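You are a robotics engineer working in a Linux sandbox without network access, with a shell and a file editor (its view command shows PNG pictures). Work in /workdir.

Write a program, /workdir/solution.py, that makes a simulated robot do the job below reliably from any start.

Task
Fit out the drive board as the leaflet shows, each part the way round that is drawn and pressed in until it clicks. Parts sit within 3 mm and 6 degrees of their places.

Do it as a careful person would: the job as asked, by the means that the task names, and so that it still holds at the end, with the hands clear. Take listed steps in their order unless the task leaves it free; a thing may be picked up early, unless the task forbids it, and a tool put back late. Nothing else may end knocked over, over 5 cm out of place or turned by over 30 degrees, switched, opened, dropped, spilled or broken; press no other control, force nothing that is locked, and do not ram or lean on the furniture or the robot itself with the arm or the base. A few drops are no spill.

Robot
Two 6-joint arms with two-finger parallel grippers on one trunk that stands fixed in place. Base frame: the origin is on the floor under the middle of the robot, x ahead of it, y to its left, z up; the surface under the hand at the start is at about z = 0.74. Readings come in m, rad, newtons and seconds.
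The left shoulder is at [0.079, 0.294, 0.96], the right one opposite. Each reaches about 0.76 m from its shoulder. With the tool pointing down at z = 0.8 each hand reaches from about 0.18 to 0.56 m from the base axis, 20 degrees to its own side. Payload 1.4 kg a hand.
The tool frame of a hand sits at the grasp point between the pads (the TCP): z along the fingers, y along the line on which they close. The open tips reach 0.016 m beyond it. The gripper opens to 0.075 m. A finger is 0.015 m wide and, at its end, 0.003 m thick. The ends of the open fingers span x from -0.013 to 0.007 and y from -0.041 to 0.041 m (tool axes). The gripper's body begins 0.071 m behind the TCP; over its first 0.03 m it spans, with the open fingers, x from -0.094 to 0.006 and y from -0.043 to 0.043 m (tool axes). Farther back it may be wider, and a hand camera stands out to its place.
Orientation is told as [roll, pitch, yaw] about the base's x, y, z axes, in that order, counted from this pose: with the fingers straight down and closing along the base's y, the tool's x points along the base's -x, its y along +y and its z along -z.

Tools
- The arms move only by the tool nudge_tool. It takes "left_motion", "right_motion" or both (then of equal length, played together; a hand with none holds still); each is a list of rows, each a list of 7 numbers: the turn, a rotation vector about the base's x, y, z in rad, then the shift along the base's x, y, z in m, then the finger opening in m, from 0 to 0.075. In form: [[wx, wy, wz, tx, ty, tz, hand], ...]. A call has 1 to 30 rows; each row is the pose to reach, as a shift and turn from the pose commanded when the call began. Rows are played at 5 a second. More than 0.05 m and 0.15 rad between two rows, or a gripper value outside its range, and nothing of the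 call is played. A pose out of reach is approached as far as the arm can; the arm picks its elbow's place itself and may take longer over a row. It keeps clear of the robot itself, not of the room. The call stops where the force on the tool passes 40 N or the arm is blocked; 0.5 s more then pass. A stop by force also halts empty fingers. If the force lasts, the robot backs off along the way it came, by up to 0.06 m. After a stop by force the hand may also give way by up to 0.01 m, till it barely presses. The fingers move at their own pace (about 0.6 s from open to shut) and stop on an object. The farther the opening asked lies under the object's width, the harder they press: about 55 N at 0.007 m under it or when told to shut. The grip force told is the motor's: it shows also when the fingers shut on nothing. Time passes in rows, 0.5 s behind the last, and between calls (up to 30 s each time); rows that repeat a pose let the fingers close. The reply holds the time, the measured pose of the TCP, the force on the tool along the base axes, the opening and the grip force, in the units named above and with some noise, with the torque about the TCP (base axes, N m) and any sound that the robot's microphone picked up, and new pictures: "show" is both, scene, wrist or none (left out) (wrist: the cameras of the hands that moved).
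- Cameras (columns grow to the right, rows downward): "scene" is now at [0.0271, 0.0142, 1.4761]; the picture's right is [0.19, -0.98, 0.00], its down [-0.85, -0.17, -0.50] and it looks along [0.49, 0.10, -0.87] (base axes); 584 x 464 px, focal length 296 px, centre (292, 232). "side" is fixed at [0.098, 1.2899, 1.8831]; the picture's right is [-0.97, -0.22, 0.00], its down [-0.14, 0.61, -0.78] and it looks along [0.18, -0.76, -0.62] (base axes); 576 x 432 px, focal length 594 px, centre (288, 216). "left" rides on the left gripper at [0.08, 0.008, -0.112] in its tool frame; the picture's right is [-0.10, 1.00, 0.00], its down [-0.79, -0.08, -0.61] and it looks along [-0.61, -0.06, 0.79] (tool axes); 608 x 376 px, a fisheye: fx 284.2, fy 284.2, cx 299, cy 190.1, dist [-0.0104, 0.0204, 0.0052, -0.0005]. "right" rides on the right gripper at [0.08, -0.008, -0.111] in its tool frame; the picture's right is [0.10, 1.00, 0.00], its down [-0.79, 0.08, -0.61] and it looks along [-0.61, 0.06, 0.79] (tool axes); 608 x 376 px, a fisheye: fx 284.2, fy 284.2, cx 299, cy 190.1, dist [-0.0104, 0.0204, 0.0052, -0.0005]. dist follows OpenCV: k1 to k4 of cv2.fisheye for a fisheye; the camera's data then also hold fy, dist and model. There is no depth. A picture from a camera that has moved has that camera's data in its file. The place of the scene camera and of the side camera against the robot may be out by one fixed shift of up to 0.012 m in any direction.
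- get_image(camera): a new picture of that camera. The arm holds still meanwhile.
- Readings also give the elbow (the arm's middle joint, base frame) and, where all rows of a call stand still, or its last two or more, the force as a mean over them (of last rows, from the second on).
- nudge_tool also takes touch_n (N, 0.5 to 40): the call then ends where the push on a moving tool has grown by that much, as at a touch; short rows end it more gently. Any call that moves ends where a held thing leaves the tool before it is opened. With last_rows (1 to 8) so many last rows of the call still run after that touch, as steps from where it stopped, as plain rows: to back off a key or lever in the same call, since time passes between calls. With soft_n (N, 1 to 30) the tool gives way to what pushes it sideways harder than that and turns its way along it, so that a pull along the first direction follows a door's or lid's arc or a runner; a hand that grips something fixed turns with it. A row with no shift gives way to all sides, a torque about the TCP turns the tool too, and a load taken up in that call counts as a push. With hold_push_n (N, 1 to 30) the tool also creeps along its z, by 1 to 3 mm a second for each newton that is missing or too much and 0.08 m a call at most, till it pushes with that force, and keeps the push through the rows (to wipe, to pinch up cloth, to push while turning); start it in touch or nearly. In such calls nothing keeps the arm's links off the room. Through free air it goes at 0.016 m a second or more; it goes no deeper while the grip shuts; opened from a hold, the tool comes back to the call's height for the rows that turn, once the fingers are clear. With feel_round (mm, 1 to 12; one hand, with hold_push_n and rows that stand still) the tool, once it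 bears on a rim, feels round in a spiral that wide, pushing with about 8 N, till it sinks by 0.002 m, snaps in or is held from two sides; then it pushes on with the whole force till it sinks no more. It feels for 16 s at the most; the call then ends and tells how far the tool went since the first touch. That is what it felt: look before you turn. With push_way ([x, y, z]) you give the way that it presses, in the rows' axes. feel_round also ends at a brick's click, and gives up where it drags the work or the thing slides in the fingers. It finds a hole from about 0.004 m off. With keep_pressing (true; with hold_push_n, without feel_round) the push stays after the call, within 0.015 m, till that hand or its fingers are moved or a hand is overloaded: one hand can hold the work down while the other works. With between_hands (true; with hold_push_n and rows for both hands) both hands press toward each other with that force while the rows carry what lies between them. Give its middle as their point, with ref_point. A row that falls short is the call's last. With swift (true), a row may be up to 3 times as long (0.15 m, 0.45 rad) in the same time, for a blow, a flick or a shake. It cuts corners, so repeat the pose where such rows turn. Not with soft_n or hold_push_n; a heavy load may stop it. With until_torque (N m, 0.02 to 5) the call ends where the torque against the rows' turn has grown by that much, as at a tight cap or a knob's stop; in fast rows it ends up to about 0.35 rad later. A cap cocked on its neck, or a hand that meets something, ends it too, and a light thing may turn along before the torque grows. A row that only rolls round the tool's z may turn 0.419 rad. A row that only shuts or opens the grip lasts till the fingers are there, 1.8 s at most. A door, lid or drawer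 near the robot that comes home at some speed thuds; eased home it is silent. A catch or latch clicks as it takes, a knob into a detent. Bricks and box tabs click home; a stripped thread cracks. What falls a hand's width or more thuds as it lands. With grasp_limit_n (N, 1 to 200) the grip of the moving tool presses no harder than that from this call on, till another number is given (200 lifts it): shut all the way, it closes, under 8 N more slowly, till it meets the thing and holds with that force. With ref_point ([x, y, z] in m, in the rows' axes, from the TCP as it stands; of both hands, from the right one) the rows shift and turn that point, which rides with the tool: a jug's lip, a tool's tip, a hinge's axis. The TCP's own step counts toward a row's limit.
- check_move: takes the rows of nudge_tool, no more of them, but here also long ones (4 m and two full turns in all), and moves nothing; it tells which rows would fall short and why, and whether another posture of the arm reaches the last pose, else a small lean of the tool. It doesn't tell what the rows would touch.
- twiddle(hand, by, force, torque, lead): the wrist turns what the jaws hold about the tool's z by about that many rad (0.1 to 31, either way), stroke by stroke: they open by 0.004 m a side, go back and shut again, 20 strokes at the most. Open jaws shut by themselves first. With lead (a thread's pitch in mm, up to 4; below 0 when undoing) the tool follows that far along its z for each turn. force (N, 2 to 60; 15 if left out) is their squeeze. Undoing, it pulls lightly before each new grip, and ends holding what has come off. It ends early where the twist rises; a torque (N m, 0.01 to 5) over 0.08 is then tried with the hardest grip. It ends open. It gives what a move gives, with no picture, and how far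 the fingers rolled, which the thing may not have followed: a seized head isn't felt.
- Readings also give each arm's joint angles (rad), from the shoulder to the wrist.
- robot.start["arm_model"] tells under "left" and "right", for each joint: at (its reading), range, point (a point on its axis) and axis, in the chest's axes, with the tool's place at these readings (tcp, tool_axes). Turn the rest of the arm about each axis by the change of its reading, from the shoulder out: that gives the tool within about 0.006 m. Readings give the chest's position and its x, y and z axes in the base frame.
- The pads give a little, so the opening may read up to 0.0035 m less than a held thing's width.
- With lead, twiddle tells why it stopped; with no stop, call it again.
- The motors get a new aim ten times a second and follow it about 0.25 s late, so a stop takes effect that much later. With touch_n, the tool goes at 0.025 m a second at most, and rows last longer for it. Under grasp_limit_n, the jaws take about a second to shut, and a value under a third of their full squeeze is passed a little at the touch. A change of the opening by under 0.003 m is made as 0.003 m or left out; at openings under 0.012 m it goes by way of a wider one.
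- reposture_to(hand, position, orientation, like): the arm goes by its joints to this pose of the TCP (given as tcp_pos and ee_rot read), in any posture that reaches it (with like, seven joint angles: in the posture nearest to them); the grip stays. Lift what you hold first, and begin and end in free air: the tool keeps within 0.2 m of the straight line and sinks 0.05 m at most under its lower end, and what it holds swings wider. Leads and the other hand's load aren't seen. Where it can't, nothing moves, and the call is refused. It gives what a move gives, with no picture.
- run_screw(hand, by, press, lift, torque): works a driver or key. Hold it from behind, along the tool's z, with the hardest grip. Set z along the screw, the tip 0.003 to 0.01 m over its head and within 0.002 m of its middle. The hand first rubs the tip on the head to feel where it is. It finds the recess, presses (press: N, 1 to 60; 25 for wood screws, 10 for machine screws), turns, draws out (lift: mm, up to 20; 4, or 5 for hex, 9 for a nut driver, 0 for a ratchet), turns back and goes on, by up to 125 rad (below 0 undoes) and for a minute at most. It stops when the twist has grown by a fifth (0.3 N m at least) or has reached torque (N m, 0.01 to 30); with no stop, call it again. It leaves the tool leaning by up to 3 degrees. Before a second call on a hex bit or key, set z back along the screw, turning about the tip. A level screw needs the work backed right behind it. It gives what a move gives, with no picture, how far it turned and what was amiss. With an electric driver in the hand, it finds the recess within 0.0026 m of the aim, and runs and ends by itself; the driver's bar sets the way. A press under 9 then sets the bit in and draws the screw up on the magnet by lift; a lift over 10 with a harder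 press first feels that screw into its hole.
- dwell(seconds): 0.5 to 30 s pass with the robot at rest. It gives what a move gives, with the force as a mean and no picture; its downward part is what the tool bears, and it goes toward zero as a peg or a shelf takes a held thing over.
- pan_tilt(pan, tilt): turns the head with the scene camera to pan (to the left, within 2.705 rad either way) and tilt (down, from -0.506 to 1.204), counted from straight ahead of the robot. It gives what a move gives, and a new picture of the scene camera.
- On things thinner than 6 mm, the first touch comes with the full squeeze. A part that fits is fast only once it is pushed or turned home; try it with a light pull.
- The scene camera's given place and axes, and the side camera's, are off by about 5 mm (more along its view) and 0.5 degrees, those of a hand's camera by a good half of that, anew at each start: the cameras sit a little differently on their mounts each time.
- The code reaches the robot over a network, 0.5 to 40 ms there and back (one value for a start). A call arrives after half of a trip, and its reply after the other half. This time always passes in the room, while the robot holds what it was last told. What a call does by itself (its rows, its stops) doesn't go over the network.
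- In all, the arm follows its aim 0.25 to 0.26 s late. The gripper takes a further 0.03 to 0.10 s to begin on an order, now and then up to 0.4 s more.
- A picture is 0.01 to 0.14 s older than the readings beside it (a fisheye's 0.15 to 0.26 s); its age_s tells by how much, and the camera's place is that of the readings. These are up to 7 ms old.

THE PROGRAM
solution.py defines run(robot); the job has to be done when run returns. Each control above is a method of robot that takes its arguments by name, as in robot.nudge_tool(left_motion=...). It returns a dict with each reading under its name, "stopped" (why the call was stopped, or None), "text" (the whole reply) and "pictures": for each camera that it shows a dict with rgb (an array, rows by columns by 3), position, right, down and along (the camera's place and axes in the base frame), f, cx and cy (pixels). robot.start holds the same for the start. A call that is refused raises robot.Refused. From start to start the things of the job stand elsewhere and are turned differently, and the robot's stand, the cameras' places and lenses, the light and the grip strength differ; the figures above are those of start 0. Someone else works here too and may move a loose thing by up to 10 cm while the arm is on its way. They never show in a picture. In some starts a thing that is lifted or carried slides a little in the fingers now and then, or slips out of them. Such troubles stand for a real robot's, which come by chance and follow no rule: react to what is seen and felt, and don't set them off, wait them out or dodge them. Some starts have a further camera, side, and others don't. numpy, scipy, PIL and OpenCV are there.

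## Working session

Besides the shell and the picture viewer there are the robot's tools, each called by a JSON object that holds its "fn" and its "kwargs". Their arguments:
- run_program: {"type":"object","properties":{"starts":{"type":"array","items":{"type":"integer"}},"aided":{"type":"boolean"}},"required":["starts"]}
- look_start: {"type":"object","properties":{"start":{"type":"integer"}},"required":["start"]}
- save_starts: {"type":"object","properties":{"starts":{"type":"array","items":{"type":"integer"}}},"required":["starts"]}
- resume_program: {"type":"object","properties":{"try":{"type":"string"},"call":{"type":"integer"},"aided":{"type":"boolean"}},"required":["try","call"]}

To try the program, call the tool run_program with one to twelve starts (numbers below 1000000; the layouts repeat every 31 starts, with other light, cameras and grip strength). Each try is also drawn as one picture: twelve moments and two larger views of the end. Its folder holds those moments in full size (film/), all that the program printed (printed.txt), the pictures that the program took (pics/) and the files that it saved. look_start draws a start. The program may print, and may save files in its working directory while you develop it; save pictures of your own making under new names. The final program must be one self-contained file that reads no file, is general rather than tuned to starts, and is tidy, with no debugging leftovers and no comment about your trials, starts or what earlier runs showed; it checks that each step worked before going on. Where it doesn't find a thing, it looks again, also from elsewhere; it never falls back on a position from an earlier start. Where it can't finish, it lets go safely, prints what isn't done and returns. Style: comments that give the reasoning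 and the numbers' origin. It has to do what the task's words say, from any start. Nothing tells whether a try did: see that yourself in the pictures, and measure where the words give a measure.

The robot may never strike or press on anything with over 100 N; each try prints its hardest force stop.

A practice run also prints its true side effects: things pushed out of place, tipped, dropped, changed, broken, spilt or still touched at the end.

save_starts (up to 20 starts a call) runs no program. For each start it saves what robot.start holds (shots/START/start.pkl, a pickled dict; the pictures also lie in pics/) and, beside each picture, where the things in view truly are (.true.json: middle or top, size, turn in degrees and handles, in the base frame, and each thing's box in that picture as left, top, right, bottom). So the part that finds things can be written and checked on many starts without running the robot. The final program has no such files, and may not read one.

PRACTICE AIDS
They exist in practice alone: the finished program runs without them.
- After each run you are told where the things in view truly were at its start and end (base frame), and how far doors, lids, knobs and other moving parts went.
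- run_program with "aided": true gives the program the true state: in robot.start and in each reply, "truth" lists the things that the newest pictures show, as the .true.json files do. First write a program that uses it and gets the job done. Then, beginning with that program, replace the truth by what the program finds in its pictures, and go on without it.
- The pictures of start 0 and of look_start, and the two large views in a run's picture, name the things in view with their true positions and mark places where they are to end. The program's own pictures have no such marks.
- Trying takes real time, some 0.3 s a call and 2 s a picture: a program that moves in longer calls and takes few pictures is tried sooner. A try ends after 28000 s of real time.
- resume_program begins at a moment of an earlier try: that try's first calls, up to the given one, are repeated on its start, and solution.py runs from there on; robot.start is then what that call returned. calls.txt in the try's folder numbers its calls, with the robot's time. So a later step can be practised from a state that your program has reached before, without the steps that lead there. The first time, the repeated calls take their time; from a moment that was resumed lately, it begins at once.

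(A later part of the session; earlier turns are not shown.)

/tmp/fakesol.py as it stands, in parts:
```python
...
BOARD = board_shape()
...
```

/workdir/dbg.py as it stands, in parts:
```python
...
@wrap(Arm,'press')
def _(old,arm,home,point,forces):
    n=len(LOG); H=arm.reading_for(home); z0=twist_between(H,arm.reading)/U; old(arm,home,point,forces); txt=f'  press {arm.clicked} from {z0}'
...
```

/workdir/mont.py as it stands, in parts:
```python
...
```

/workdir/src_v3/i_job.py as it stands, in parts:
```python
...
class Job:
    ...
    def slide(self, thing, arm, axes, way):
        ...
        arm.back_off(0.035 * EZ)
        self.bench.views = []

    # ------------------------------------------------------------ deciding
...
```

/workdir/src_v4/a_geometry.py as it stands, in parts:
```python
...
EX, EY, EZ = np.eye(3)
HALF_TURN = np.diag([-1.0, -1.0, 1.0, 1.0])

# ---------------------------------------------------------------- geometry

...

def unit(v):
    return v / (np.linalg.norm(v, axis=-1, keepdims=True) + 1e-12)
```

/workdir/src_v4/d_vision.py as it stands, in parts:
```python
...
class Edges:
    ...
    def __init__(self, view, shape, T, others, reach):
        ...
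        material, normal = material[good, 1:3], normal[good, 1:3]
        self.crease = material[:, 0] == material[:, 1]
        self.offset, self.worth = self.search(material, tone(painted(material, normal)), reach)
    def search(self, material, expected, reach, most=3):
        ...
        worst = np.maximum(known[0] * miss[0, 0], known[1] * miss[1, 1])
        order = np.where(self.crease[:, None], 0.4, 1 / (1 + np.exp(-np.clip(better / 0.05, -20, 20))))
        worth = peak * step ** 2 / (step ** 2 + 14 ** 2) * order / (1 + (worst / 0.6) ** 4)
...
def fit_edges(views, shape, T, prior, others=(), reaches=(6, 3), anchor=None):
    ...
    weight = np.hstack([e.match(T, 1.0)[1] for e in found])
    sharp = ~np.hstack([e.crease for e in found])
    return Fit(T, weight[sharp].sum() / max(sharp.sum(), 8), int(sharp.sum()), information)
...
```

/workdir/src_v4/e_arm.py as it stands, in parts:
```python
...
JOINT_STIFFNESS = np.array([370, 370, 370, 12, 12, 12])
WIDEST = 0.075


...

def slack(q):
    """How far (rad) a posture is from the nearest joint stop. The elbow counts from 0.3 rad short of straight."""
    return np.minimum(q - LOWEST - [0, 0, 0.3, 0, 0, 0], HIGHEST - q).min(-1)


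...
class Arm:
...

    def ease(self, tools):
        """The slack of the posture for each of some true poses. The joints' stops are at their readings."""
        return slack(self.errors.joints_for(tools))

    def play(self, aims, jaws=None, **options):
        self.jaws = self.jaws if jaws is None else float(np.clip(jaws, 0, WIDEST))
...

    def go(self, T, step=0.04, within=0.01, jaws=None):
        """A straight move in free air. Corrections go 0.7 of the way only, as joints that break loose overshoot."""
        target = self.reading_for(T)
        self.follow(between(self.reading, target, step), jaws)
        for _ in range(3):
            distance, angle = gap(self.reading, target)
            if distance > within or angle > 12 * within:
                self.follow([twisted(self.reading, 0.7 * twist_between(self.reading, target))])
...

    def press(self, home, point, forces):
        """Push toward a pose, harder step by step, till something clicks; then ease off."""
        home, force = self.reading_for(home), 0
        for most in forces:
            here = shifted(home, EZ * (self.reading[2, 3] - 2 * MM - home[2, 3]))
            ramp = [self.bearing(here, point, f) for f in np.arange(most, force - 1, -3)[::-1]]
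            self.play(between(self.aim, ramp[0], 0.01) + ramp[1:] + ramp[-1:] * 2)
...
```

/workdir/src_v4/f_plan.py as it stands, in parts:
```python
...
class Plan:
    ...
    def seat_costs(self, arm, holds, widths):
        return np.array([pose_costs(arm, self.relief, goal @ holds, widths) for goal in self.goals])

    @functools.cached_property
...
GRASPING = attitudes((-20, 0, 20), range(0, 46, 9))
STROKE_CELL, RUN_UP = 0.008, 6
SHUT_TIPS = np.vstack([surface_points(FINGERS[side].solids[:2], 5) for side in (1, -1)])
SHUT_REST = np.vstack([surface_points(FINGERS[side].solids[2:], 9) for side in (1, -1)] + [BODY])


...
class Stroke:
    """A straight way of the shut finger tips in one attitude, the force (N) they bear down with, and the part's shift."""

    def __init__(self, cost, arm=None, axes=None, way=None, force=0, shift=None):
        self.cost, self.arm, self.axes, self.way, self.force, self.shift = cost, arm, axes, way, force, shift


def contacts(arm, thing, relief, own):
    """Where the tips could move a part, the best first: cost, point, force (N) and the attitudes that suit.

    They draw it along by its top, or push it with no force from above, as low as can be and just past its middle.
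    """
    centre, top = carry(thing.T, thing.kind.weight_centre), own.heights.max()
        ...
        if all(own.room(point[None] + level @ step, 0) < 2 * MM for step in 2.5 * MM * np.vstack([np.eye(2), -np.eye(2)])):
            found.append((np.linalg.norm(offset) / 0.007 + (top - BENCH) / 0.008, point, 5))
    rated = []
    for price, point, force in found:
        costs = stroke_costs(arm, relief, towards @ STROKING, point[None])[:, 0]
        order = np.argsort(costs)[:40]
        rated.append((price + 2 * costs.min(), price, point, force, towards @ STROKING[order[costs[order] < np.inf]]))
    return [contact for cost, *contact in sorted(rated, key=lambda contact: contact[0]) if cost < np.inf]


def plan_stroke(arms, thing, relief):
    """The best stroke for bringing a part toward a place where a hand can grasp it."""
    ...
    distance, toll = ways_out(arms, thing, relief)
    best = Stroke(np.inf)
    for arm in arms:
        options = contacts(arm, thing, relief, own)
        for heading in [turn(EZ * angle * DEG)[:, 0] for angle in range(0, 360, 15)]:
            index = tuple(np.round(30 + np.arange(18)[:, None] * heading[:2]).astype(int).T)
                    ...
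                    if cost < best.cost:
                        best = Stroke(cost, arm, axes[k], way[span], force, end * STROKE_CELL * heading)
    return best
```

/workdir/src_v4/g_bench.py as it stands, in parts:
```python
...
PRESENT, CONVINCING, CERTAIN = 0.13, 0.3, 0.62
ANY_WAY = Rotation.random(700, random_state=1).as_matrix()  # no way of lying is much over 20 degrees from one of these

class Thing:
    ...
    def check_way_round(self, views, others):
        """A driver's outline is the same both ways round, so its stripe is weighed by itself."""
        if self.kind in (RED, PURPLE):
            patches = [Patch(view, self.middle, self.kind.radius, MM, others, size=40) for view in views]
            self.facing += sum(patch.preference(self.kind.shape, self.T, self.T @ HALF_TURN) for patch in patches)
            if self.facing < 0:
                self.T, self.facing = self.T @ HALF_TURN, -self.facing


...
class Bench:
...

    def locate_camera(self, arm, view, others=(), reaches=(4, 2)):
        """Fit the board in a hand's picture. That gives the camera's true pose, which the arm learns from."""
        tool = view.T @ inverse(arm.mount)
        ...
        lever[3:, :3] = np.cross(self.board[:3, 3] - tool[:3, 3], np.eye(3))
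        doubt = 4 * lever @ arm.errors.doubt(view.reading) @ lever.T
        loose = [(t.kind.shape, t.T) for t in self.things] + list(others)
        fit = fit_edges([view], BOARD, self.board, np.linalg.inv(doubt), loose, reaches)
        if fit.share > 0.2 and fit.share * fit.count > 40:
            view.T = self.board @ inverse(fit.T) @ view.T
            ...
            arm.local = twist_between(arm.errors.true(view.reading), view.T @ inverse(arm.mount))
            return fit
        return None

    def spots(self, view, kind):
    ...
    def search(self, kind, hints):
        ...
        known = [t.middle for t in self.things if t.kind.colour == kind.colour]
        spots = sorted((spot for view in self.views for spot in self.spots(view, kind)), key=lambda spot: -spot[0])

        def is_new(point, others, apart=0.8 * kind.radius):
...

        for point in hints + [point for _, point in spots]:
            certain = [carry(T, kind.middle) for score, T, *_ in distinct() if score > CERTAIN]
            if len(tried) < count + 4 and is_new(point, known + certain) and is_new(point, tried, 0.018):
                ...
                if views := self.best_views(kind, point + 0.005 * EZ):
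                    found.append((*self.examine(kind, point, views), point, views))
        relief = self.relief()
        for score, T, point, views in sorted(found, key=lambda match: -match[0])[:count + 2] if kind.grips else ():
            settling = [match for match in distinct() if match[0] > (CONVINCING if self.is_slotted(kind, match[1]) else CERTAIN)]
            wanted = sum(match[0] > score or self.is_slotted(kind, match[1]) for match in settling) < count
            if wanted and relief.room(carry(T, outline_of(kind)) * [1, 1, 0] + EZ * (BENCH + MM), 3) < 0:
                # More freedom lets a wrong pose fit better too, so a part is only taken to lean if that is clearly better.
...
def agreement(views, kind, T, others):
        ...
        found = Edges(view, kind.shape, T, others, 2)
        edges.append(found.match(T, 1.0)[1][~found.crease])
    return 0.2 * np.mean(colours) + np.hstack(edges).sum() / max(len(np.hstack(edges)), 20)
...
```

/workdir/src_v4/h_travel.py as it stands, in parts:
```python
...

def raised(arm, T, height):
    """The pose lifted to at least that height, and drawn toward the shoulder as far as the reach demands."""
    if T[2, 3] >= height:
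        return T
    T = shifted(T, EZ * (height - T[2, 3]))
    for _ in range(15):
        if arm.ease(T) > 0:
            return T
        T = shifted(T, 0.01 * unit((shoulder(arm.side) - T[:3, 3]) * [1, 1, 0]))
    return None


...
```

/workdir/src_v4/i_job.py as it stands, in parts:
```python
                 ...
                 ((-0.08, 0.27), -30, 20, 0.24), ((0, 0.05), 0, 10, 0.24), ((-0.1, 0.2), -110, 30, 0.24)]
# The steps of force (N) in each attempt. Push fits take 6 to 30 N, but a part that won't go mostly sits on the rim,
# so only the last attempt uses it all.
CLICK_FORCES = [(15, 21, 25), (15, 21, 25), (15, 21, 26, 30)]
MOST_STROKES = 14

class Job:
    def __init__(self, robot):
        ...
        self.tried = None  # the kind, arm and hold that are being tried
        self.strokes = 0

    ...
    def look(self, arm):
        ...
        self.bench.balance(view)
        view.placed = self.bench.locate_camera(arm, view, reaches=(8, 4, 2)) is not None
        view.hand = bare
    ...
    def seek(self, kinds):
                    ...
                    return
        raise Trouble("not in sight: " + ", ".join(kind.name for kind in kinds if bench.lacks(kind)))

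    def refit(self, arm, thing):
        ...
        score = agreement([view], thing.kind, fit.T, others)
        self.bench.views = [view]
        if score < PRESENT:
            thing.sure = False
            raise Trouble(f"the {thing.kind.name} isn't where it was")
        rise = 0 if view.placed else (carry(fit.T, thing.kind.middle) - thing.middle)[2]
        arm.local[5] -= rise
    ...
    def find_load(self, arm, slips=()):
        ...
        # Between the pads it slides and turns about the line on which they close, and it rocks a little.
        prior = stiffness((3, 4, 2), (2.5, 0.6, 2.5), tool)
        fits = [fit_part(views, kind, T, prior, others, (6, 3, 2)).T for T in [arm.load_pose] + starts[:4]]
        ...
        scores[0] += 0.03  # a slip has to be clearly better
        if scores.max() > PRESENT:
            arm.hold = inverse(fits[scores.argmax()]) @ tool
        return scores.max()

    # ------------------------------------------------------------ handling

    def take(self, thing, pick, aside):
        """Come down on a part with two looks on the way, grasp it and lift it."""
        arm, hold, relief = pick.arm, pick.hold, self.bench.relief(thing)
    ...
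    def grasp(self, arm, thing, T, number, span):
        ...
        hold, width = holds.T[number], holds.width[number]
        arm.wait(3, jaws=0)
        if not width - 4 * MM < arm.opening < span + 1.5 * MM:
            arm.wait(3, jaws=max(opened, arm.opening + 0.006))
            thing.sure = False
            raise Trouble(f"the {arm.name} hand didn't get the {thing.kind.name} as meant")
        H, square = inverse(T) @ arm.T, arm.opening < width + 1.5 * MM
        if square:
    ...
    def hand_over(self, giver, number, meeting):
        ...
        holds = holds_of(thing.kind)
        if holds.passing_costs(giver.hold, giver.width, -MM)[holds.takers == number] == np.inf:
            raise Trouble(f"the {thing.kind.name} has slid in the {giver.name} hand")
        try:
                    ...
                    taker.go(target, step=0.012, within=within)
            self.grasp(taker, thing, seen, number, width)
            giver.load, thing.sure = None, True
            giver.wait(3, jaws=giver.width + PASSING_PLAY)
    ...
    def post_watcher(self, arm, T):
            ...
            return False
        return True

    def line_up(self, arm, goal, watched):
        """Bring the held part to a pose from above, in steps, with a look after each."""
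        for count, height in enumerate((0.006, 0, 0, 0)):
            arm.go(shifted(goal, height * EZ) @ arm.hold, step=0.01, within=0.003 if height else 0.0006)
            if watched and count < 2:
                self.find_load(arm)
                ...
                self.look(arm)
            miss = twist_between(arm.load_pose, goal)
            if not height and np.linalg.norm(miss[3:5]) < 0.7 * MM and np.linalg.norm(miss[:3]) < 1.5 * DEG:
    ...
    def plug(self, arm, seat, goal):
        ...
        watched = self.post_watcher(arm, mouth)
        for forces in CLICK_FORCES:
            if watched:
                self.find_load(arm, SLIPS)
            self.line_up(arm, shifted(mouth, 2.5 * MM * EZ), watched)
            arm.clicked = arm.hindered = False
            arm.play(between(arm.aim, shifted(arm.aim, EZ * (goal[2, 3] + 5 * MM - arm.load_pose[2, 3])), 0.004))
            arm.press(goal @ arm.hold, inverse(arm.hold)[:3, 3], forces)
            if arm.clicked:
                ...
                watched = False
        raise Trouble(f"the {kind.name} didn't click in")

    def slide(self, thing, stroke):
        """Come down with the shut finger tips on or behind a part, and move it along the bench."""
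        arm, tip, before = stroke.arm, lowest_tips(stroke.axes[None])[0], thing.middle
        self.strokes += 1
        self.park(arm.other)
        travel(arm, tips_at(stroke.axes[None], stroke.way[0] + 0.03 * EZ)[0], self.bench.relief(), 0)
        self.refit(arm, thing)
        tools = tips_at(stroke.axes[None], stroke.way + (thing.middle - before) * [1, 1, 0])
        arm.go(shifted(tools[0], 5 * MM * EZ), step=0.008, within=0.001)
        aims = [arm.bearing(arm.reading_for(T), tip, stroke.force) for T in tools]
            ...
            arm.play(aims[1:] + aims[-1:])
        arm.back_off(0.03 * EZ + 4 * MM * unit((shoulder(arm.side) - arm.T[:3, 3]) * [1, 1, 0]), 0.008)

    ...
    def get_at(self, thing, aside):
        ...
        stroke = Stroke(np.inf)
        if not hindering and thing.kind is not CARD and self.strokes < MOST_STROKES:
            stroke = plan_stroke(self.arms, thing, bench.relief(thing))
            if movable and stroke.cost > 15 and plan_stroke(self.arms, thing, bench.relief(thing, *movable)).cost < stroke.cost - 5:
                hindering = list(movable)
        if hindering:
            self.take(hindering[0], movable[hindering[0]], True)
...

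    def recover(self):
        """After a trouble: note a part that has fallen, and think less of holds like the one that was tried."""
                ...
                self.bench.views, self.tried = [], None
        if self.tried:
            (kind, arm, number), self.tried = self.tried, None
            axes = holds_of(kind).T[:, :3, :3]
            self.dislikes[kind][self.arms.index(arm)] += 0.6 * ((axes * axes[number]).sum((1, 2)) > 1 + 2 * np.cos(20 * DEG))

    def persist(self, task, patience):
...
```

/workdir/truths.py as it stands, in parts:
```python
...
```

View /workdir/v/a.png

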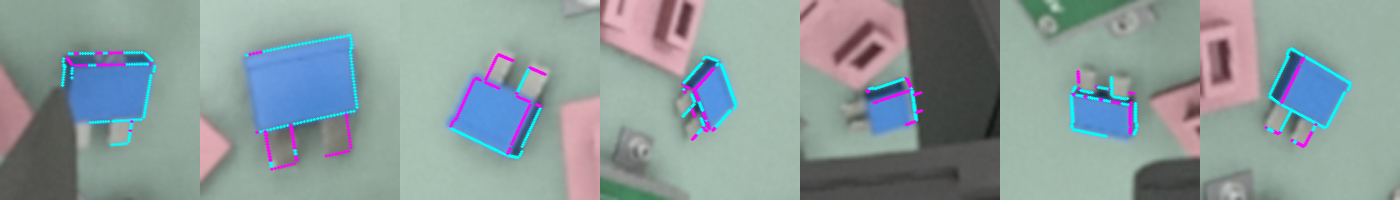

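```bash
cd /workdir && python3 - <<'E'
import re
def sub(f,a,b,n=1):
    s=open('src/'+f).read(); assert s.count(a)>=1,(f,a); assert n!=1 or s.count(a)==1,(f,a,s.count(a)); open('src/'+f,'w').write(s.replace(a,b))

# B: lookalikes
sub('a_geometry.py','HALF_TURN = np.diag([-1.0, -1.0, 1.0, 1.0])\n','HALF_TURN = np.diag([-1.0, -1.0, 1.0, 1.0])\nQUARTER_TURN = np.array([(0, -1.0, 0, 0), (1, 0, 0, 0), (0, 0, 1, 0), (0, 0, 0, 1)])\n')
sub('g_bench.py','''        """A driver's outline is the same both ways round, so its stripe is weighed by itself."""
        if self.kind in (RED, PURPLE):
            patches = [Patch(view, self.middle, self.kind.radius, MM, others, size=40) for view in views]
            self.facing += sum(patch.preference(self.kind.shape, self.T, self.T @ HALF_TURN) for patch in patches)
            if self.facing < 0:
                self.T, self.facing = self.T @ HALF_TURN, -self.facing
''','''        """Weigh the colours for this pose against those for its lookalike. Tells if that has turned it round."""
        if self.kind not in LOOKALIKES:
            return False
        shape, other = self.kind.shape, self.T @ LOOKALIKES[self.kind]
        for view in views:
            patch = Patch(view, self.middle, self.kind.radius, MM, others, size=40)
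            self.facing += patch.preference(shape, self.T, other)
            self.facing += 0.25 * (patch.best(shape, self.T)[1] - patch.best(shape, other)[1])
        if self.facing >= 0:
            return False
        self.T, self.facing = other, -self.facing
        return True
''')
sub('g_bench.py','ANY_WAY =','''# Turns that leave a part's outline nearly as it is. Only a driver's stripe and a relay's label and blades tell them apart.
LOOKALIKES = {RED: HALF_TURN, PURPLE: HALF_TURN, RELAY: QUARTER_TURN}
ANY_WAY =''')
sub('i_job.py','''        if scores.max() > PRESENT:
            arm.hold = inverse(fits[scores.argmax()]) @ tool
        return scores.max()
''','''        if scores.max() > PRESENT:
            arm.load.T = fits[scores.argmax()]
            is_turned = arm.load.check_way_round(views, others)
            arm.hold = inverse(arm.load.T) @ tool
            if is_turned:
                raise Trouble(f"the {kind.name} is another way round than it seemed")
        return scores.max()
''')

# C: finger tips over the socket's rim
sub('f_plan.py','''        return np.array([pose_costs(arm, self.relief, goal @ holds, widths) for goal in self.goals])
''','''        """The cost of each hold (columns) at each goal (rows). The finger tips have to stay above the socket's rim."""
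        on_rim = carry_all(holds, TIP * [1, 0, 1])[..., 2].min(1) < self.seat.depth + MM
        return np.where(on_rim, np.inf, [pose_costs(arm, self.relief, goal @ holds, widths) for goal in self.goals])
''')

# D: rocking and dither
sub('e_arm.py','''    def press(self, home, point, forces):
        """Push toward a pose, harder step by step, till something clicks; then ease off."""
        home, force = self.reading_for(home), 0
        for most in forces:
            here = shifted(home, EZ * (self.reading[2, 3] - 2 * MM - home[2, 3]))
''','''    def press(self, home, point, forces, rocks):
        """Push toward a pose, harder step by step and then rocking by some turns, till something clicks; then ease off."""
        home, force = self.reading_for(home), 0
        for most, rock in [(most, np.zeros(3)) for most in forces] + [(forces[-1], rock) for rock in rocks]:
            here = shifted(home, EZ * (self.reading[2, 3] - 2 * MM - home[2, 3]))
            here = turned(here, rock, carry(here, point))
''')
sub('i_job.py','''# The steps of force (N) in each attempt. Push fits take 6 to 30 N, but a part that won't go mostly sits on the rim,
# so only the last attempt uses it all.
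CLICK_FORCES = [(15, 21, 25), (15, 21, 25), (15, 21, 26, 30)]
''','''# Attempts at a socket: the steps of force (N), a shift across the slot, and rocking turns. Push fits take 6 to 30 N, but
# a part that won't go mostly sits on the rim, as the pictures may be a millimetre out, or it is in but tilted.
ROCKS = 3 * DEG * np.array([EX, -EX, EY, -EY])
ATTEMPTS = [((15, 21, 25), 0, ()), ((15, 21, 25), 0.9 * MM, ROCKS), ((15, 21, 26, 30), -0.9 * MM, ROCKS)]
''')
sub('i_job.py','''        for forces in CLICK_FORCES:
            if watched:
                self.find_load(arm, SLIPS)
            self.line_up(arm, shifted(mouth, 2.5 * MM * EZ), watched)
''','''        for forces, shift, rocks in ATTEMPTS:
            across = shift * (EX if kind is CARD else EY)
            if watched:
                self.find_load(arm, SLIPS)
            self.line_up(arm, shifted(mouth, 2.5 * MM * EZ + across), watched)
''')
sub('i_job.py','arm.press(goal @ arm.hold, inverse(arm.hold)[:3, 3], forces)','arm.press(shifted(goal, across) @ arm.hold, inverse(arm.hold)[:3, 3], forces, rocks)')
sub('i_job.py','''        raise Trouble(f"the {kind.name} didn't click in")''','''        self.dislike(kind, arm, arm.meant)
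        raise Trouble(f"the {kind.name} didn't click in")''')
sub('i_job.py','''        if self.tried:
            (kind, arm, number), self.tried = self.tried, None
            axes = holds_of(kind).T[:, :3, :3]
            self.dislikes[kind][self.arms.index(arm)] += 0.6 * ((axes * axes[number]).sum((1, 2)) > 1 + 2 * np.cos(20 * DEG))
''','''        if self.tried:
            self.dislike(*self.tried)
''')
sub('i_job.py','''    def recover(self):''','''    def dislike(self, kind, arm, number):
        """Add to the cost of an arm's holds that lie within 20 degrees of one that failed."""
        axes = holds_of(kind).T[:, :3, :3]
        self.dislikes[kind][self.arms.index(arm)] += 0.7 * ((axes * axes[number]).sum((1, 2)) > 1 + 2 * np.cos(20 * DEG))

    def recover(self):''')
sub('i_job.py','prior = stiffness((3, 4, 2), (2.5, 0.6, 2.5), tool)','prior = stiffness((2, 3, 1.5), (2.5, 0.6, 2.5), tool)')

# E: hidden part
sub('i_job.py','''        self.bench.views = [view]
        if score < PRESENT:
''','''        self.bench.views = [view]
        if Edges(view, thing.kind.shape, thing.T, others, 2).sharp.sum() < 10:
            return score  # it is hidden from here, so the picture tells nothing about it
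        if score < PRESENT:
''')
sub('d_vision.py','self.crease = material[:, 0] == material[:, 1]','self.sharp = material[:, 0] != material[:, 1]  # a crease between faces of one colour may not show at all')
sub('d_vision.py','order = np.where(self.crease[:, None], 0.4, 1 / (1 + np.exp(-np.clip(better / 0.05, -20, 20))))','order = np.where(self.sharp[:, None], 1 / (1 + np.exp(-np.clip(better / 0.05, -20, 20))), 0.4)')
sub('d_vision.py','sharp = ~np.hstack([e.crease for e in found])','sharp = np.hstack([e.sharp for e in found])')
sub('g_bench.py','[~found.crease]','[found.sharp]')

# F: wider search for the board
sub('g_bench.py','''        doubt = 4 * lever @ arm.errors.doubt(view.reading) @ lever.T
        loose = [(t.kind.shape, t.T) for t in self.things] + list(others)
        fit = fit_edges([view], BOARD, self.board, np.linalg.inv(doubt), loose, reaches)
''','''        doubt, things = 4 * arm.errors.doubt(view.reading), self.scene()[2:]
        fit = fit_edges([view], BOARD, self.board, np.linalg.inv(lever @ doubt @ lever.T), things, reaches)
        if fit.share < 0.3 and fit.count > 100:
            # Now and then the hand is a centimetre off, and the fit has caught on the wrong edges.
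            doubt += np.linalg.inv(stiffness(1, 4))
            wide = fit_edges([view], BOARD, self.board, np.linalg.inv(lever @ doubt @ lever.T), things, (20, 10, 5, 2))
            fit = wide if wide.share > fit.share + 0.08 else fit
''')
sub('g_bench.py','def locate_camera(self, arm, view, others=(), reaches=(4, 2)):','def locate_camera(self, arm, view, reaches):')
sub('g_bench.py','''            return fit
        return None
''','''            return True
        return False
''')
sub('g_bench.py','That gives the camera\'s true pose, which the arm learns from."""','That gives the camera\'s true pose, which the arm learns from. Tells if it did."""')
sub('i_job.py','self.bench.locate_camera(arm, view, reaches=(8, 4, 2)) is not None','self.bench.locate_camera(arm, view, reaches=(8, 4, 2))')

# G: no straight elbow
sub('e_arm.py','''def slack(q):
    """How far (rad) a posture is from the nearest joint stop. The elbow counts from 0.3 rad short of straight."""
    return np.minimum(q - LOWEST - [0, 0, 0.3, 0, 0, 0], HIGHEST - q).min(-1)
''','''def slack(q, bend=0.3):
    """How far (rad) a posture is from the nearest joint stop. The elbow counts from a bend short of straight."""
    return np.minimum(q - LOWEST - [0, 0, bend, 0, 0, 0], HIGHEST - q).min(-1)
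''')
sub('e_arm.py','WIDEST = 0.075\n','''# With the elbow straighter than this (rad), millimetres of reach are big turns of the joints, and the arm bounces.
LEAST_BEND = 0.14
WIDEST = 0.075
''')
sub('e_arm.py','''        target = self.reading_for(T)
        self.follow(between(self.reading, target, step), jaws)
''','''        target = self.reading_for(T)
        if slack(joints_for(self.side, target), LEAST_BEND) < min(slack(joints_for(self.side, self.reading), LEAST_BEND), 0) - 0.005:
            raise Trouble(f"the {self.name} arm can't reach so far")
        self.follow(between(self.reading, target, step))
''')
sub('e_arm.py','def go(self, T, step=0.04, within=0.01, jaws=None):','def go(self, T, step, within=0.01):')
sub('e_arm.py','''    def ease(self, tools):
        """The slack of the posture for each of some true poses. The joints' stops are at their readings."""
        return slack(self.errors.joints_for(tools))
''','''    def ease(self, tools, bend=0.3):
        """The slack of the posture for each of some true poses. The joints' stops are at their readings."""
        return slack(self.errors.joints_for(tools), bend)
''')
sub('i_job.py','''        if holds.passing_costs(giver.hold, giver.width, -MM)[holds.takers == number] == np.inf:
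''','''        cramped = taker.ease(np.array([giver.load_pose @ hold, giver.load_pose @ hold @ STANDOFF])).min() < 0.07
        if cramped or holds.passing_costs(giver.hold, giver.width, -MM)[holds.takers == number] == np.inf:
''')
sub('i_job.py','''            self.grasp(taker, thing, seen, number, width)
''','''            if gap(taker.T, target)[0] > 4 * MM:
                raise Trouble(f"the {taker.name} hand doesn't get to the {thing.kind.name}")
            self.grasp(taker, thing, seen, number, width)
''')

# H: stale pictures
sub('i_job.py','''            thing.sure = False
            raise Trouble(f"the {arm.name} hand didn't get''','''            thing.sure, self.bench.views = False, []
            raise Trouble(f"the {arm.name} hand didn't get''')
sub('i_job.py','''        raise Trouble("not in sight: "''','''        bench.views = []
        raise Trouble("not in sight: "''')
sub('g_bench.py','''        spots = sorted((spot for view in self.views for spot in self.spots(view, kind)), key=lambda spot: -spot[0])
''','''        spots = sorted(((*spot, view) for view in self.views for spot in self.spots(view, kind)), key=lambda spot: -spot[0])
''')
sub('g_bench.py','''        for point in hints + [point for _, point in spots]:
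''','''        for strength, point, source in [(0, hint, None) for hint in hints] + spots:
''')
sub('g_bench.py','''                    found.append((*self.examine(kind, point, views), point, views))
''','''                    found.append((*self.examine(kind, point, views), point, views))
                    # If it was moved between the pictures, they disagree. One of them will do if it is very clear.
                    if strength > 0.3 and found[-1][0] < CONVINCING and views != [source] and source is self.views[-1]:
                        score, T = self.examine(kind, point, [source])
                        found += [(score, T, point, [source])] * int(score > CERTAIN)
''')

# I: a grasp that catches the body alone
sub('i_job.py','''        arm.wait(3, jaws=0)
        if not width''','''        arm.wait(3, jaws=0)
        # Jaws that close along the pins may pass over them, and then hold the body alone.
        body = thing.kind.grips[0][0].points @ hold[:3, 1]
        if abs(hold[2, 1]) > 0.9 and arm.opening < np.ptp(body) + 1.5 * MM:
            hold, width = shifted(hold, hold[:3, 1] * (body.mean() - hold[:3, 3] @ hold[:3, 1])), round(np.ptp(body), 4)
        if not width''')
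E
grep -n "crease" *.py src/*.py | cut -c1-80 | head; grep -n "press" dbg.py fake.py | cut -c1-160
```

```text
t57.py:9:        E=Edges(v,BOARD,v.B,others,2); w=E.match(v.B,1.)[1][~E.crease];
src/d_vision.py:97:        self.sharp = material[:, 0] != material[:, 1]  # a cr
dbg.py:3:np.set_printoptions(precision=1,suppress=True,linewidth=220)
dbg.py:73:@wrap(Arm,'press')
dbg.py:75:    n=len(LOG); H=arm.reading_for(home); z0=twist_between(H,arm.reading)/U; old(arm,home,point,forces); txt=f'  press {arm.clicked} from {z0}'
```

```bash
cd /workdir && sed -i 's/def _(old,arm,home,point,forces):/def _(old,arm,home,point,forces,rocks):/; s/old(arm,home,point,forces); txt/old(arm,home,point,forces,rocks); txt/' dbg.py && sed -i 's/\[~E.crease\]/[E.sharp]/' t57.py && cat > t59.py <<'E'
from dev import *
def over(side,T):
    w=T@inverse(WRIST_TO_TOOL); q=joints_for(side,T); x,y,z=w[:3,3]-shoulder(side); p=q[3]+q[1]+q[2]-np.pi
    r,z=np.hypot(x,y)-.02+.074*np.sin(p),z+.074*np.cos(p); return (UPPER_ARM+FOREARM-np.hypot(r,z))/MM
rows=[]
for n,s in [(14,s) for s in map(int,sys.argv[1:])]:
    last=None
    for e in loads(n,s):
        if e[0]=='note': continue
        d=e[2]
        if e[0]=='nudge_tool':
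            for h,side in SIDES.items():
                r=e[1].get(h+'_motion')
                if r and np.abs(r[-1][:6]).max()>1e-6:
                    A=tool(last,h); Ts=[twisted(A,np.array(x[:6])) for x in r]; m=min(over(side,T) for T in Ts)
                    if m<7: rows.append((s,round(d['time_s']),over(side,A),m,over(side,Ts[-1]),over(side,tool(d,h)),gap(Ts[-1],tool(d,h))[0]/MM,d[h+'_wrist_force'][2],'out of reach' in d['text']))
        if 'left_tcp_pos' in d: last=d
for r in sorted(rows,key=lambda r:r[3]): print(*[round(float(x),1) for x in r])
E
(python3 t59.py 25 9 5 3 11 > /tmp/a.txt &  python3 t59.py 16 1 8 27 22 20 > /tmp/b.txt; wait); echo "s t before min end reached miss Fz oor"; cat /tmp/a.txt /tmp/b.txt | sort -k4 -g | awk '{print}' > /tmp/c.txt; wc -l /tmp/c.txt; awk 'NR%3==1 || $7>14' /tmp/c.txt | head -70
```

```text
s t before min end reached miss Fz oor
310 /tmp/c.txt
8.0 440.0 17.3 -41.1 -41.1 0.6 24.8 -2.8 1.0
8.0 440.0 0.6 -28.6 -28.6 0.4 18.4 -2.5 1.0
8.0 442.0 0.7 -28.6 -28.6 0.4 14.8 -2.6 1.0
27.0 585.0 0.1 -21.6 -21.6 0.2 18.3 -8.5 1.0
8.0 409.0 18.2 -20.6 -20.6 0.5 18.5 -3.9 1.0
27.0 560.0 -0.1 -20.1 -20.1 -0.1 14.9 -8.3 1.0
27.0 568.0 -0.2 -18.1 -18.1 -0.1 12.1 -7.3 1.0
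27.0 593.0 0.5 -16.7 -16.7 0.6 11.8 -9.7 1.0
27.0 597.0 0.7 -16.6 -16.6 0.5 28.0 1.4 1.0
27.0 582.0 0.2 -16.4 -16.4 0.1 68.3 20.7 1.0
27.0 586.0 0.2 -15.1 -15.1 0.2 13.1 -8.9 1.0
27.0 550.0 -0.0 -15.0 -15.0 0.1 63.6 21.5 1.0
27.0 587.0 0.7 -14.9 -14.9 0.3 13.3 -8.5 1.0
8.0 412.0 0.4 -14.3 -14.3 0.4 5.5 1.5 1.0
27.0 562.0 -0.1 -14.1 -14.1 -0.1 10.3 -7.9 1.0
27.0 573.0 -0.0 -12.8 -12.8 -0.2 8.2 -2.4 1.0
27.0 566.0 -0.2 -12.7 -12.7 -0.2 8.4 -8.6 1.0
27.0 569.0 0.2 -12.6 -12.6 -0.0 8.2 -1.4 1.0
27.0 542.0 0.6 -12.1 -12.1 0.6 7.0 2.4 1.0
27.0 591.0 0.4 -11.9 -11.9 0.5 8.6 -10.5 1.0
27.0 595.0 0.1 -11.7 -11.7 1.0 14.5 -3.0 1.0
27.0 595.0 1.0 -11.4 -11.4 0.7 21.0 -1.5 1.0
8.0 1105.0 4.3 -10.1 -10.1 0.1 16.3 2.6 1.0
25.0 602.0 4.5 -8.3 -8.3 0.0 20.5 2.5 1.0
27.0 538.0 0.7 -7.5 -7.5 0.4 2.4 -0.1 0.0
8.0 1105.0 0.1 -7.0 -7.0 0.2 18.2 -3.7 1.0
8.0 1107.0 0.3 -7.0 -7.0 0.2 14.5 -2.4 1.0
8.0 1106.0 0.2 -6.9 -6.9 0.3 5.2 1.2 1.0
25.0 602.0 0.0 -5.7 -5.7 0.3 11.2 3.7 1.0
8.0 1098.0 -0.0 -4.1 -4.1 0.3 10.4 -0.6 0.0
22.0 1292.0 5.1 -1.8 -1.8 0.3 3.5 1.1 0.0
5.0 739.0 5.5 -1.4 -1.4 4.6 66.3 -0.9 0.0
27.0 552.0 0.1 -0.9 -0.9 -0.4 40.1 -8.2 0.0
27.0 584.0 0.1 -0.5 -0.5 0.1 41.4 -4.1 0.0
27.0 576.0 -0.1 0.5 1.1 1.6 3.2 2.1 0.0
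27.0 578.0 1.6 0.7 0.8 0.4 35.1 12.6 0.0
8.0 1099.0 0.3 0.8 0.8 0.1 1.9 -3.2 0.0
27.0 547.0 2.5 1.3 1.4 0.3 35.9 15.3 0.0
22.0 1300.0 0.2 1.9 3.7 3.2 2.9 -1.2 0.0
27.0 581.0 1.9 2.2 2.3 0.2 8.9 25.8 0.0
22.0 2206.0 1.7 2.3 2.3 0.8 0.5 -0.3 0.0
8.0 1080.0 2.5 2.3 2.3 2.6 1.5 0.3 0.0
1.0 118.0 11.1 2.4 2.4 9.9 70.9 -1.5 0.0
16.0 866.0 10.3 2.4 2.4 2.2 25.1 6.5 0.0
25.0 591.0 3.4 2.4 2.4 3.3 1.1 -0.6 0.0
1.0 718.0 10.4 2.5 2.5 3.7 1.0 -1.8 0.0
11.0 265.0 2.9 2.7 2.7 2.4 22.4 5.5 0.0
25.0 592.0 3.3 2.7 2.7 2.5 1.7 0.4 0.0
11.0 757.0 16.7 2.8 2.8 14.9 82.2 -0.1 0.0
22.0 2226.0 8.7 2.9 2.9 3.9 7.4 0.1 0.0
9.0 1243.0 2.6 3.2 3.2 3.2 1.6 -4.0 0.0
8.0 1101.0 0.1 3.3 3.3 4.4 14.7 15.0 0.0
25.0 588.0 3.5 3.4 3.4 1.8 2.5 -0.1 0.0
11.0 132.0 3.7 3.5 3.5 4.8 27.4 5.2 0.0
22.0 1340.0 2.4 3.5 3.5 4.8 1.2 -0.7 0.0
9.0 1242.0 3.3 3.5 3.5 2.6 1.5 3.1 0.0
25.0 596.0 3.2 3.6 3.6 3.9 1.9 4.8 0.0
11.0 655.0 4.0 3.7 3.7 3.3 27.1 7.6 0.0
11.0 129.0 4.2 3.8 3.8 3.8 1.6 -3.2 0.0
11.0 568.0 4.2 3.8 3.8 3.7 27.1 5.2 0.0
25.0 599.0 3.8 3.8 3.8 4.7 24.6 1.6 0.0
5.0 515.0 3.1 3.8 3.8 4.9 3.5 -2.1 0.0
11.0 218.0 2.9 3.9 3.9 4.8 3.2 3.7 0.0
11.0 395.0 4.1 3.9 3.9 5.3 30.8 3.7 0.0
16.0 588.0 2.6 3.9 119.8 120.4 0.7 2.5 0.0
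25.0 598.0 3.9 3.9 4.2 3.8 24.9 11.3 0.0
9.0 256.0 4.5 3.9 3.9 3.3 30.1 9.2 0.0
11.0 436.0 3.5 4.0 4.0 4.3 2.8 -4.0 0.0
11.0 483.0 4.4 4.0 4.0 4.0 27.0 7.8 0.0
11.0 525.0 4.2 4.0 4.0 3.9 27.9 6.2 0.0
```

```bash
cd /workdir && grep -E "^(25.0 83|8.0 44[45])" /tmp/c.txt; python3 - <<'E'
from t56 import *
for s,t in ((25,83.2),(16,866.4),(8,444.7)):
  for e in loads(14,s):
    if e[0]=='nudge_tool' and abs(e[2]['time_s']-t)<.06:
        d=e[2]; print(s,d['stopped'],[l for l in d['text'].split('\n') if not l.startswith(('left_','right_','chest'))], np.round(np.array(e[1]['right_motion'])[:,:6]/U,1).tolist())
trace(14,25,'jumper',80,95,'right',np.array([.68,0]))
E
```

```text
25.0 83.0 11.9 4.2 4.2 3.3 36.1 15.9 0.0
25 None ['time_s: 83.2', "right joints allow a turn about the tool's z of: [0.698, 0.0]", 'head pan, tilt: [-0.002, 1.0]'] [[0.0, 0.0, -0.0, 2.8, -0.5, -6.8], [0.1, 0.0, -0.1, 5.7, -1.0, -13.5], [0.1, 0.0, -0.1, 8.5, -1.4, -20.3], [0.2, 0.1, -0.1, 11.3, -1.9, -27.1]]
16 None ['time_s: 866.4', "right joints allow a turn about the tool's z of: [0.175, -1.571]", 'head pan, tilt: [0.002, 1.0]'] [[-0.1, 0.1, 1.2, -0.4, 0.8, -3.0], [-0.2, 0.1, 2.3, -0.8, 1.7, -5.9], [-0.3, 0.2, 3.5, -1.3, 2.5, -8.9], [-0.4, 0.2, 4.6, -1.7, 3.4, -11.8], [-0.5, 0.3, 5.8, -2.1, 4.2, -14.8]]
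8 None ['time_s: 444.7', "right joints allow a turn about the tool's z of: [1.571, -2.618]", 'head pan, tilt: [-0.002, 1.0]', 'stops so far: 1, the hardest at 42 N'] [[0.1, -1.4, -0.1, -1.8, -0.9, -1.4], [0.2, -2.8, -0.3, -3.5, -1.8, -2.8], [0.3, -4.2, -0.4, -5.3, -2.7, -4.1]]
81.0 20   [676.7 -14.7 820.1] [ 40.5 -16.  -62.6] [8.4, 5.1, -0.2] 0.0 ([0.683, -0.017, 0.747], -54.0, 90) 
81.7 1 P [676.3 -15.3 818.9] [ 40.4 -16.  -62.6] [1.2, 0.1, 0.3] 0.0 ([0.683, -0.017, 0.747], -54.0, 90) 
83.2 4   [703.2 -10.  823.6] [ 46.1 -15.6 -64.2] [-6.1, -2.5, 15.9] 0.0 ([0.688, -0.015, 0.747], -86.0, 90) 
91.9 4   [682.2 -19.5 804.1] [ 40.7  -4.6 -84.4] [11.9, 4.5, -0.8] 0.0 ([0.69, -0.015, 0.747], -55.0, 90) 
92.6 1 P [682.4 -19.5 804.3] [ 40.7  -4.6 -84.4] [9.4, 3.9, -1.3] 0.0 ([0.69, -0.015, 0.747], -55.0, 90) 
93.9 3   [685.1 -13.3 787.7] [ 41.4  -5.  -85.1] [-12.7, -5.9, 3.1] 0.0 ([0.69, -0.014, 0.747], -55.0, 90) 
94.7 1   [686.8 -12.2 787.8] [ 42.1  -4.7 -85.3] [10.8, 4.7, 1.1] 0.0 ([0.693, -0.014, 0.747], -65.0, 90) 
```

```bash
cd /workdir && cat > sub.py <<'E'
def sub(f,a,b,n=1):
    s=open('/workdir/src/'+f).read(); assert s.count(a)>=1,(f,a); assert n!=1 or s.count(a)==1,(f,a,s.count(a)); open('/workdir/src/'+f,'w').write(s.replace(a,b))
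E
python3 - <<'E'
from sub import sub
sub('h_travel.py','''def raised(arm, T, height):
    """The pose lifted to at least that height, and drawn toward the shoulder as far as the reach demands."""
    if T[2, 3] >= height:
        return T
    T = shifted(T, EZ * (height - T[2, 3]))
    for _ in range(15):
        if arm.ease(T) > 0:
            return T
        T = shifted(T, 0.01 * unit((shoulder(arm.side) - T[:3, 3]) * [1, 1, 0]))
    return None
''','''def drawn_in(arm, T, most, bend=0.3):
    """The pose drawn toward the shoulder as far as the reach demands, or None if that takes more than so much (m)."""
    inward = -outward(arm.side, T[:3, 3])[:, 0]
    return next((P for way in np.linspace(0, most, 16) if arm.ease(P := shifted(T, way * inward), bend) > 0), None)


def raised(arm, T, height):
    return T if T[2, 3] >= height else drawn_in(arm, shifted(T, EZ * (height - T[2, 3])), 0.15)
''')
sub('e_arm.py','''    def play(self, aims''','''    def eased(self, T):
        """A pose for the held part: T, or at the very edge of the reach T tilted toward the arm by up to 4 degrees."""
        tilted = (turned(T, -tilt * DEG * outward(self.side, T[:3, 3])[:, 1], T[:3, 3]) for tilt in range(5))
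        return next((P for P in tilted if self.ease(P @ self.hold, 1.5 * LEAST_BEND) > 0), T)

    def play(self, aims''')
sub('i_job.py','''            arm.go(shifted(goal, height * EZ) @ arm.hold, step=0.01, within=0.003 if height else 0.0006)
''','''            arm.go(arm.eased(shifted(goal, height * EZ)) @ arm.hold, step=0.01, within=0.003 if height else 0.0006)
''')
sub('i_job.py','miss = twist_between(arm.load_pose, goal)','miss = twist_between(arm.load_pose, arm.eased(goal))')
sub('i_job.py','arm.press(shifted(goal, across) @ arm.hold,','arm.press(arm.eased(shifted(goal, across)) @ arm.hold,')
sub('f_plan.py','''        """The cost of each hold (columns) at each goal (rows). The finger tips have to stay above the socket's rim."""
        on_rim = carry_all(holds, TIP * [1, 0, 1])[..., 2].min(1) < self.seat.depth + MM
        return np.where(on_rim, np.inf, [pose_costs(arm, self.relief, goal @ holds, widths) for goal in self.goals])
''','''        """The cost of each hold (columns) at each goal (rows).

        The finger tips have to stay above the socket's rim, and the arm needs reach to spare in case the part slips.
        """
        on_rim = carry_all(holds, TIP * [1, 0, 1])[..., 2].min(1) < self.seat.depth + MM
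        costs = [pose_costs(arm, self.relief, goal @ holds, widths) + np.clip(-5 * arm.ease(goal @ holds, 0.6) * (arm.ease(goal @ holds, 0) > 0), 0, 2)
                 for goal in self.goals]
        return np.where(on_rim, np.inf, costs)
''')
sub('f_plan.py''',''' + np.clip(-5 * arm.ease(goal @ holds, 0.6) * (arm.ease(goal @ holds, 0) > 0), 0, 2)
                 for goal''',''' + np.maximum(-4 * arm.ease(goal @ holds, 0.6), 0) for goal''')

# strokes
sub('f_plan.py','''STROKE_CELL, RUN_UP = 0.008, 6
''','''STROKE_CELL, RUN_UP = 0.008, 6
# Only the rubber pads grip a top. Where the fingers lean far over, they touch with their smooth backs or edges.
ON_PADS = -STROKING[:, 2, 2] - np.abs(STROKING[:, 2, 0]) - 0.25 * np.abs(STROKING[:, 2, 1]) > 0.12
''')
sub('f_plan.py','''def contacts(arm, thing, relief, own):
    """Where the tips could move a part, the best first: cost, point, force (N) and the attitudes that suit.

    They draw it along by its top, or push it with no force from above, as low as can be and just past its middle.
    """''','''def contacts(arm, thing, relief, own, failed):
    """Where the tips could move a part, the best first: cost, point, force (N) and the attitudes that suit.

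    They draw it along by its top, or push it with no force from above, as low as can be and just past its middle.
    Attitudes within 25 degrees of one that has failed here are left out.
    """''')
sub('f_plan.py','''            found.append((np.linalg.norm(offset) / 0.007 + (top - BENCH) / 0.008, point, 5))
    rated = []
    for price, point, force in found:
        costs = stroke_costs(arm, relief, towards @ STROKING, point[None])[:, 0]
        order = np.argsort(costs)[:40]
        rated.append((price + 2 * costs.min(), price, point, force, towards @ STROKING[order[costs[order] < np.inf]]))
''','''            # The leaning tips give way by about 2 mm toward the shoulder.
            found.append((np.linalg.norm(offset) / 0.005 + (top - BENCH) / 0.008, point + 2 * MM * towards[:, 0], DRAWING))
    rated, axes = [], towards @ STROKING
    for price, point, force in found:
        costs = stroke_costs(arm, relief, axes, point[None])[:, 0] + np.where(ON_PADS | (not force), 0, np.inf)
        for stroke in failed:
            costs[are_alike(axes, stroke.axes, 25) & (stroke.arm is arm and stroke.force == force)] = np.inf
        order = np.argsort(costs)[:40]
        rated.append((price + 2 * costs.min(), price, point, force, axes[order[costs[order] < np.inf]]))
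''')
sub('f_plan.py','STROKE_CELL, RUN_UP = 0.008, 6\n','STROKE_CELL, RUN_UP = 0.008, 6  # the step of a stroke (m), and how many steps before a part a push may begin\nDRAWING = 5  # the force (N) on the top of a part that is drawn along\n')
sub('f_plan.py','def plan_stroke(arms, thing, relief):','def plan_stroke(arms, thing, relief, earlier):')
sub('f_plan.py','''    best = Stroke(np.inf)
    for arm in arms:
        options = contacts(arm, thing, relief, own)
''','''    best, failed = Stroke(np.inf), [stroke for stroke in earlier if np.linalg.norm(stroke.origin - thing.middle) < 0.01]
    for arm in arms:
        options = contacts(arm, thing, relief, own, failed)
''')
sub('f_plan.py','''best = Stroke(cost, arm, axes[k], way[span], force, end * STROKE_CELL * heading)''','''best = Stroke(cost, arm, axes[k], way[span], force, thing.middle, end * STROKE_CELL * heading)''')
sub('f_plan.py','''    """A straight way of the shut finger tips in one attitude, the force (N) they bear down with, and the part's shift."""

    def __init__(self, cost, arm=None, axes=None, way=None, force=0, shift=None):
        self.cost, self.arm, self.axes, self.way, self.force, self.shift = cost, arm, axes, way, force, shift
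''','''    """A straight way of the shut tips in one attitude, the force (N) they bear down with, and the part's place and shift."""

    def __init__(self, cost, arm=None, axes=None, way=None, force=0, origin=None, shift=None):
        self.cost, self.arm, self.axes, self.way, self.force = cost, arm, axes, way, force
        self.origin, self.shift = origin, shift
''')
sub('a_geometry.py','''def unit(v):''','''def are_alike(stack, R, degrees):
    """Which of a stack of axes are turned from R by less than an angle."""
    return (stack[:, :3, :3] * R[:3, :3]).sum((1, 2)) > 1 + 2 * np.cos(degrees * DEG)


def unit(v):''')
sub('i_job.py','''        axes = holds_of(kind).T[:, :3, :3]
        self.dislikes[kind][self.arms.index(arm)] += 0.7 * ((axes * axes[number]).sum((1, 2)) > 1 + 2 * np.cos(20 * DEG))
''','''        self.dislikes[kind][self.arms.index(arm)] += 0.7 * are_alike(holds_of(kind).T, holds_of(kind).T[number], 20)
''')
sub('i_job.py','self.strokes = 0','self.strokes = []')
sub('i_job.py','''        arm, tip, before = stroke.arm, lowest_tips(stroke.axes[None])[0], thing.middle
        self.strokes += 1
''','''        arm, tip = stroke.arm, lowest_tips(stroke.axes[None])[0]
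        self.strokes.append(stroke)
''')
sub('i_job.py','''        tools = tips_at(stroke.axes[None], stroke.way + (thing.middle - before) * [1, 1, 0])
''','''        tools = tips_at(stroke.axes[None], stroke.way + (thing.middle - stroke.origin) * [1, 1, 0])
        tools = [drawn_in(arm, T, 6 * MM, 1.2 * LEAST_BEND) for T in tools]
        if any(T is None for T in tools):
            raise Trouble(f"the {arm.name} arm can't reach so far")
''')
sub('i_job.py','4 * MM * unit((shoulder(arm.side) - arm.T[:3, 3]) * [1, 1, 0])','-4 * MM * outward(arm.side, arm.T[:3, 3])[:, 0]')
sub('i_job.py','0.03 * EZ + -4','0.03 * EZ - 4')
sub('i_job.py','self.strokes < MOST_STROKES','len(self.strokes) < MOST_STROKES')
sub('i_job.py','''            stroke = plan_stroke(self.arms, thing, bench.relief(thing))
            if movable and stroke.cost > 15 and plan_stroke(self.arms, thing, bench.relief(thing, *movable)).cost < stroke.cost - 5:
                hindering = list(movable)
''','''            stroke = plan_stroke(self.arms, thing, bench.relief(thing), self.strokes)
            if movable and stroke.cost > 15:
                cleared = plan_stroke(self.arms, thing, bench.relief(thing, *movable), self.strokes)
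                hindering = list(movable) if cleared.cost < stroke.cost - 5 else []
''')
E
cat t40.py; grep -n "plan_stroke\|strokes" *.py | grep -v solution | cut -c1-120
```

```text
from t24 import *
for layout in map(int,sys.argv[1:]):
    rb,job,b=setup(layout); costs=[]
    def take(thing,pick,aside):
        if aside or pick.cost>7.5: print(f"  {layout} take {thing.kind.name} {pick.arm.name} {'aside' if aside else ''} {pick.cost:.1f} {desc(thing.T@pick.hold)}")
        if aside:
            plan=job.plan(thing); stages,onward,_=plan.staging; thing.T=stages[onward.argmin()]
        else:
            thing.seat=job.plan(thing).seat; thing.T=b.board@thing.seat.T; costs.append(round(pick.cost))
    def slide(thing,k):
        job.strokes+=1; q=joints_for(k.arm.side,tips_at(k.axes[None],k.way))
        print(f"  {layout} slide {thing.kind.name} at {np.round(thing.middle[:2]*1000)} {k.arm.name} F{k.force} c{k.cost:.1f} {desc(pose(k.axes,k.way[0]))[:14]} by {np.round(k.shift[:2]*1000)} elbow {q[:,2].min()-FOREARM_BEND:.2f} after {len(costs)}"); thing.T=shifted(thing.T,k.shift)
    job.take,job.slide=take,slide; job.survey=job.complete_survey=lambda:True; t0=time.time()
    job.work(); print(layout,len(costs),costs,round(time.time()-t0),flush=True)
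t20.py:21:            t0=time.time(); arm,R,way=plan_stroke(arms,c,P.relief)
t40.py:11:        job.strokes+=1; q=joints_for(k.arm.side,tips_at(k.axes[None],k.way))
t46.py:12:    print(vars(plan_stroke(job.arms,r,rel)))
```

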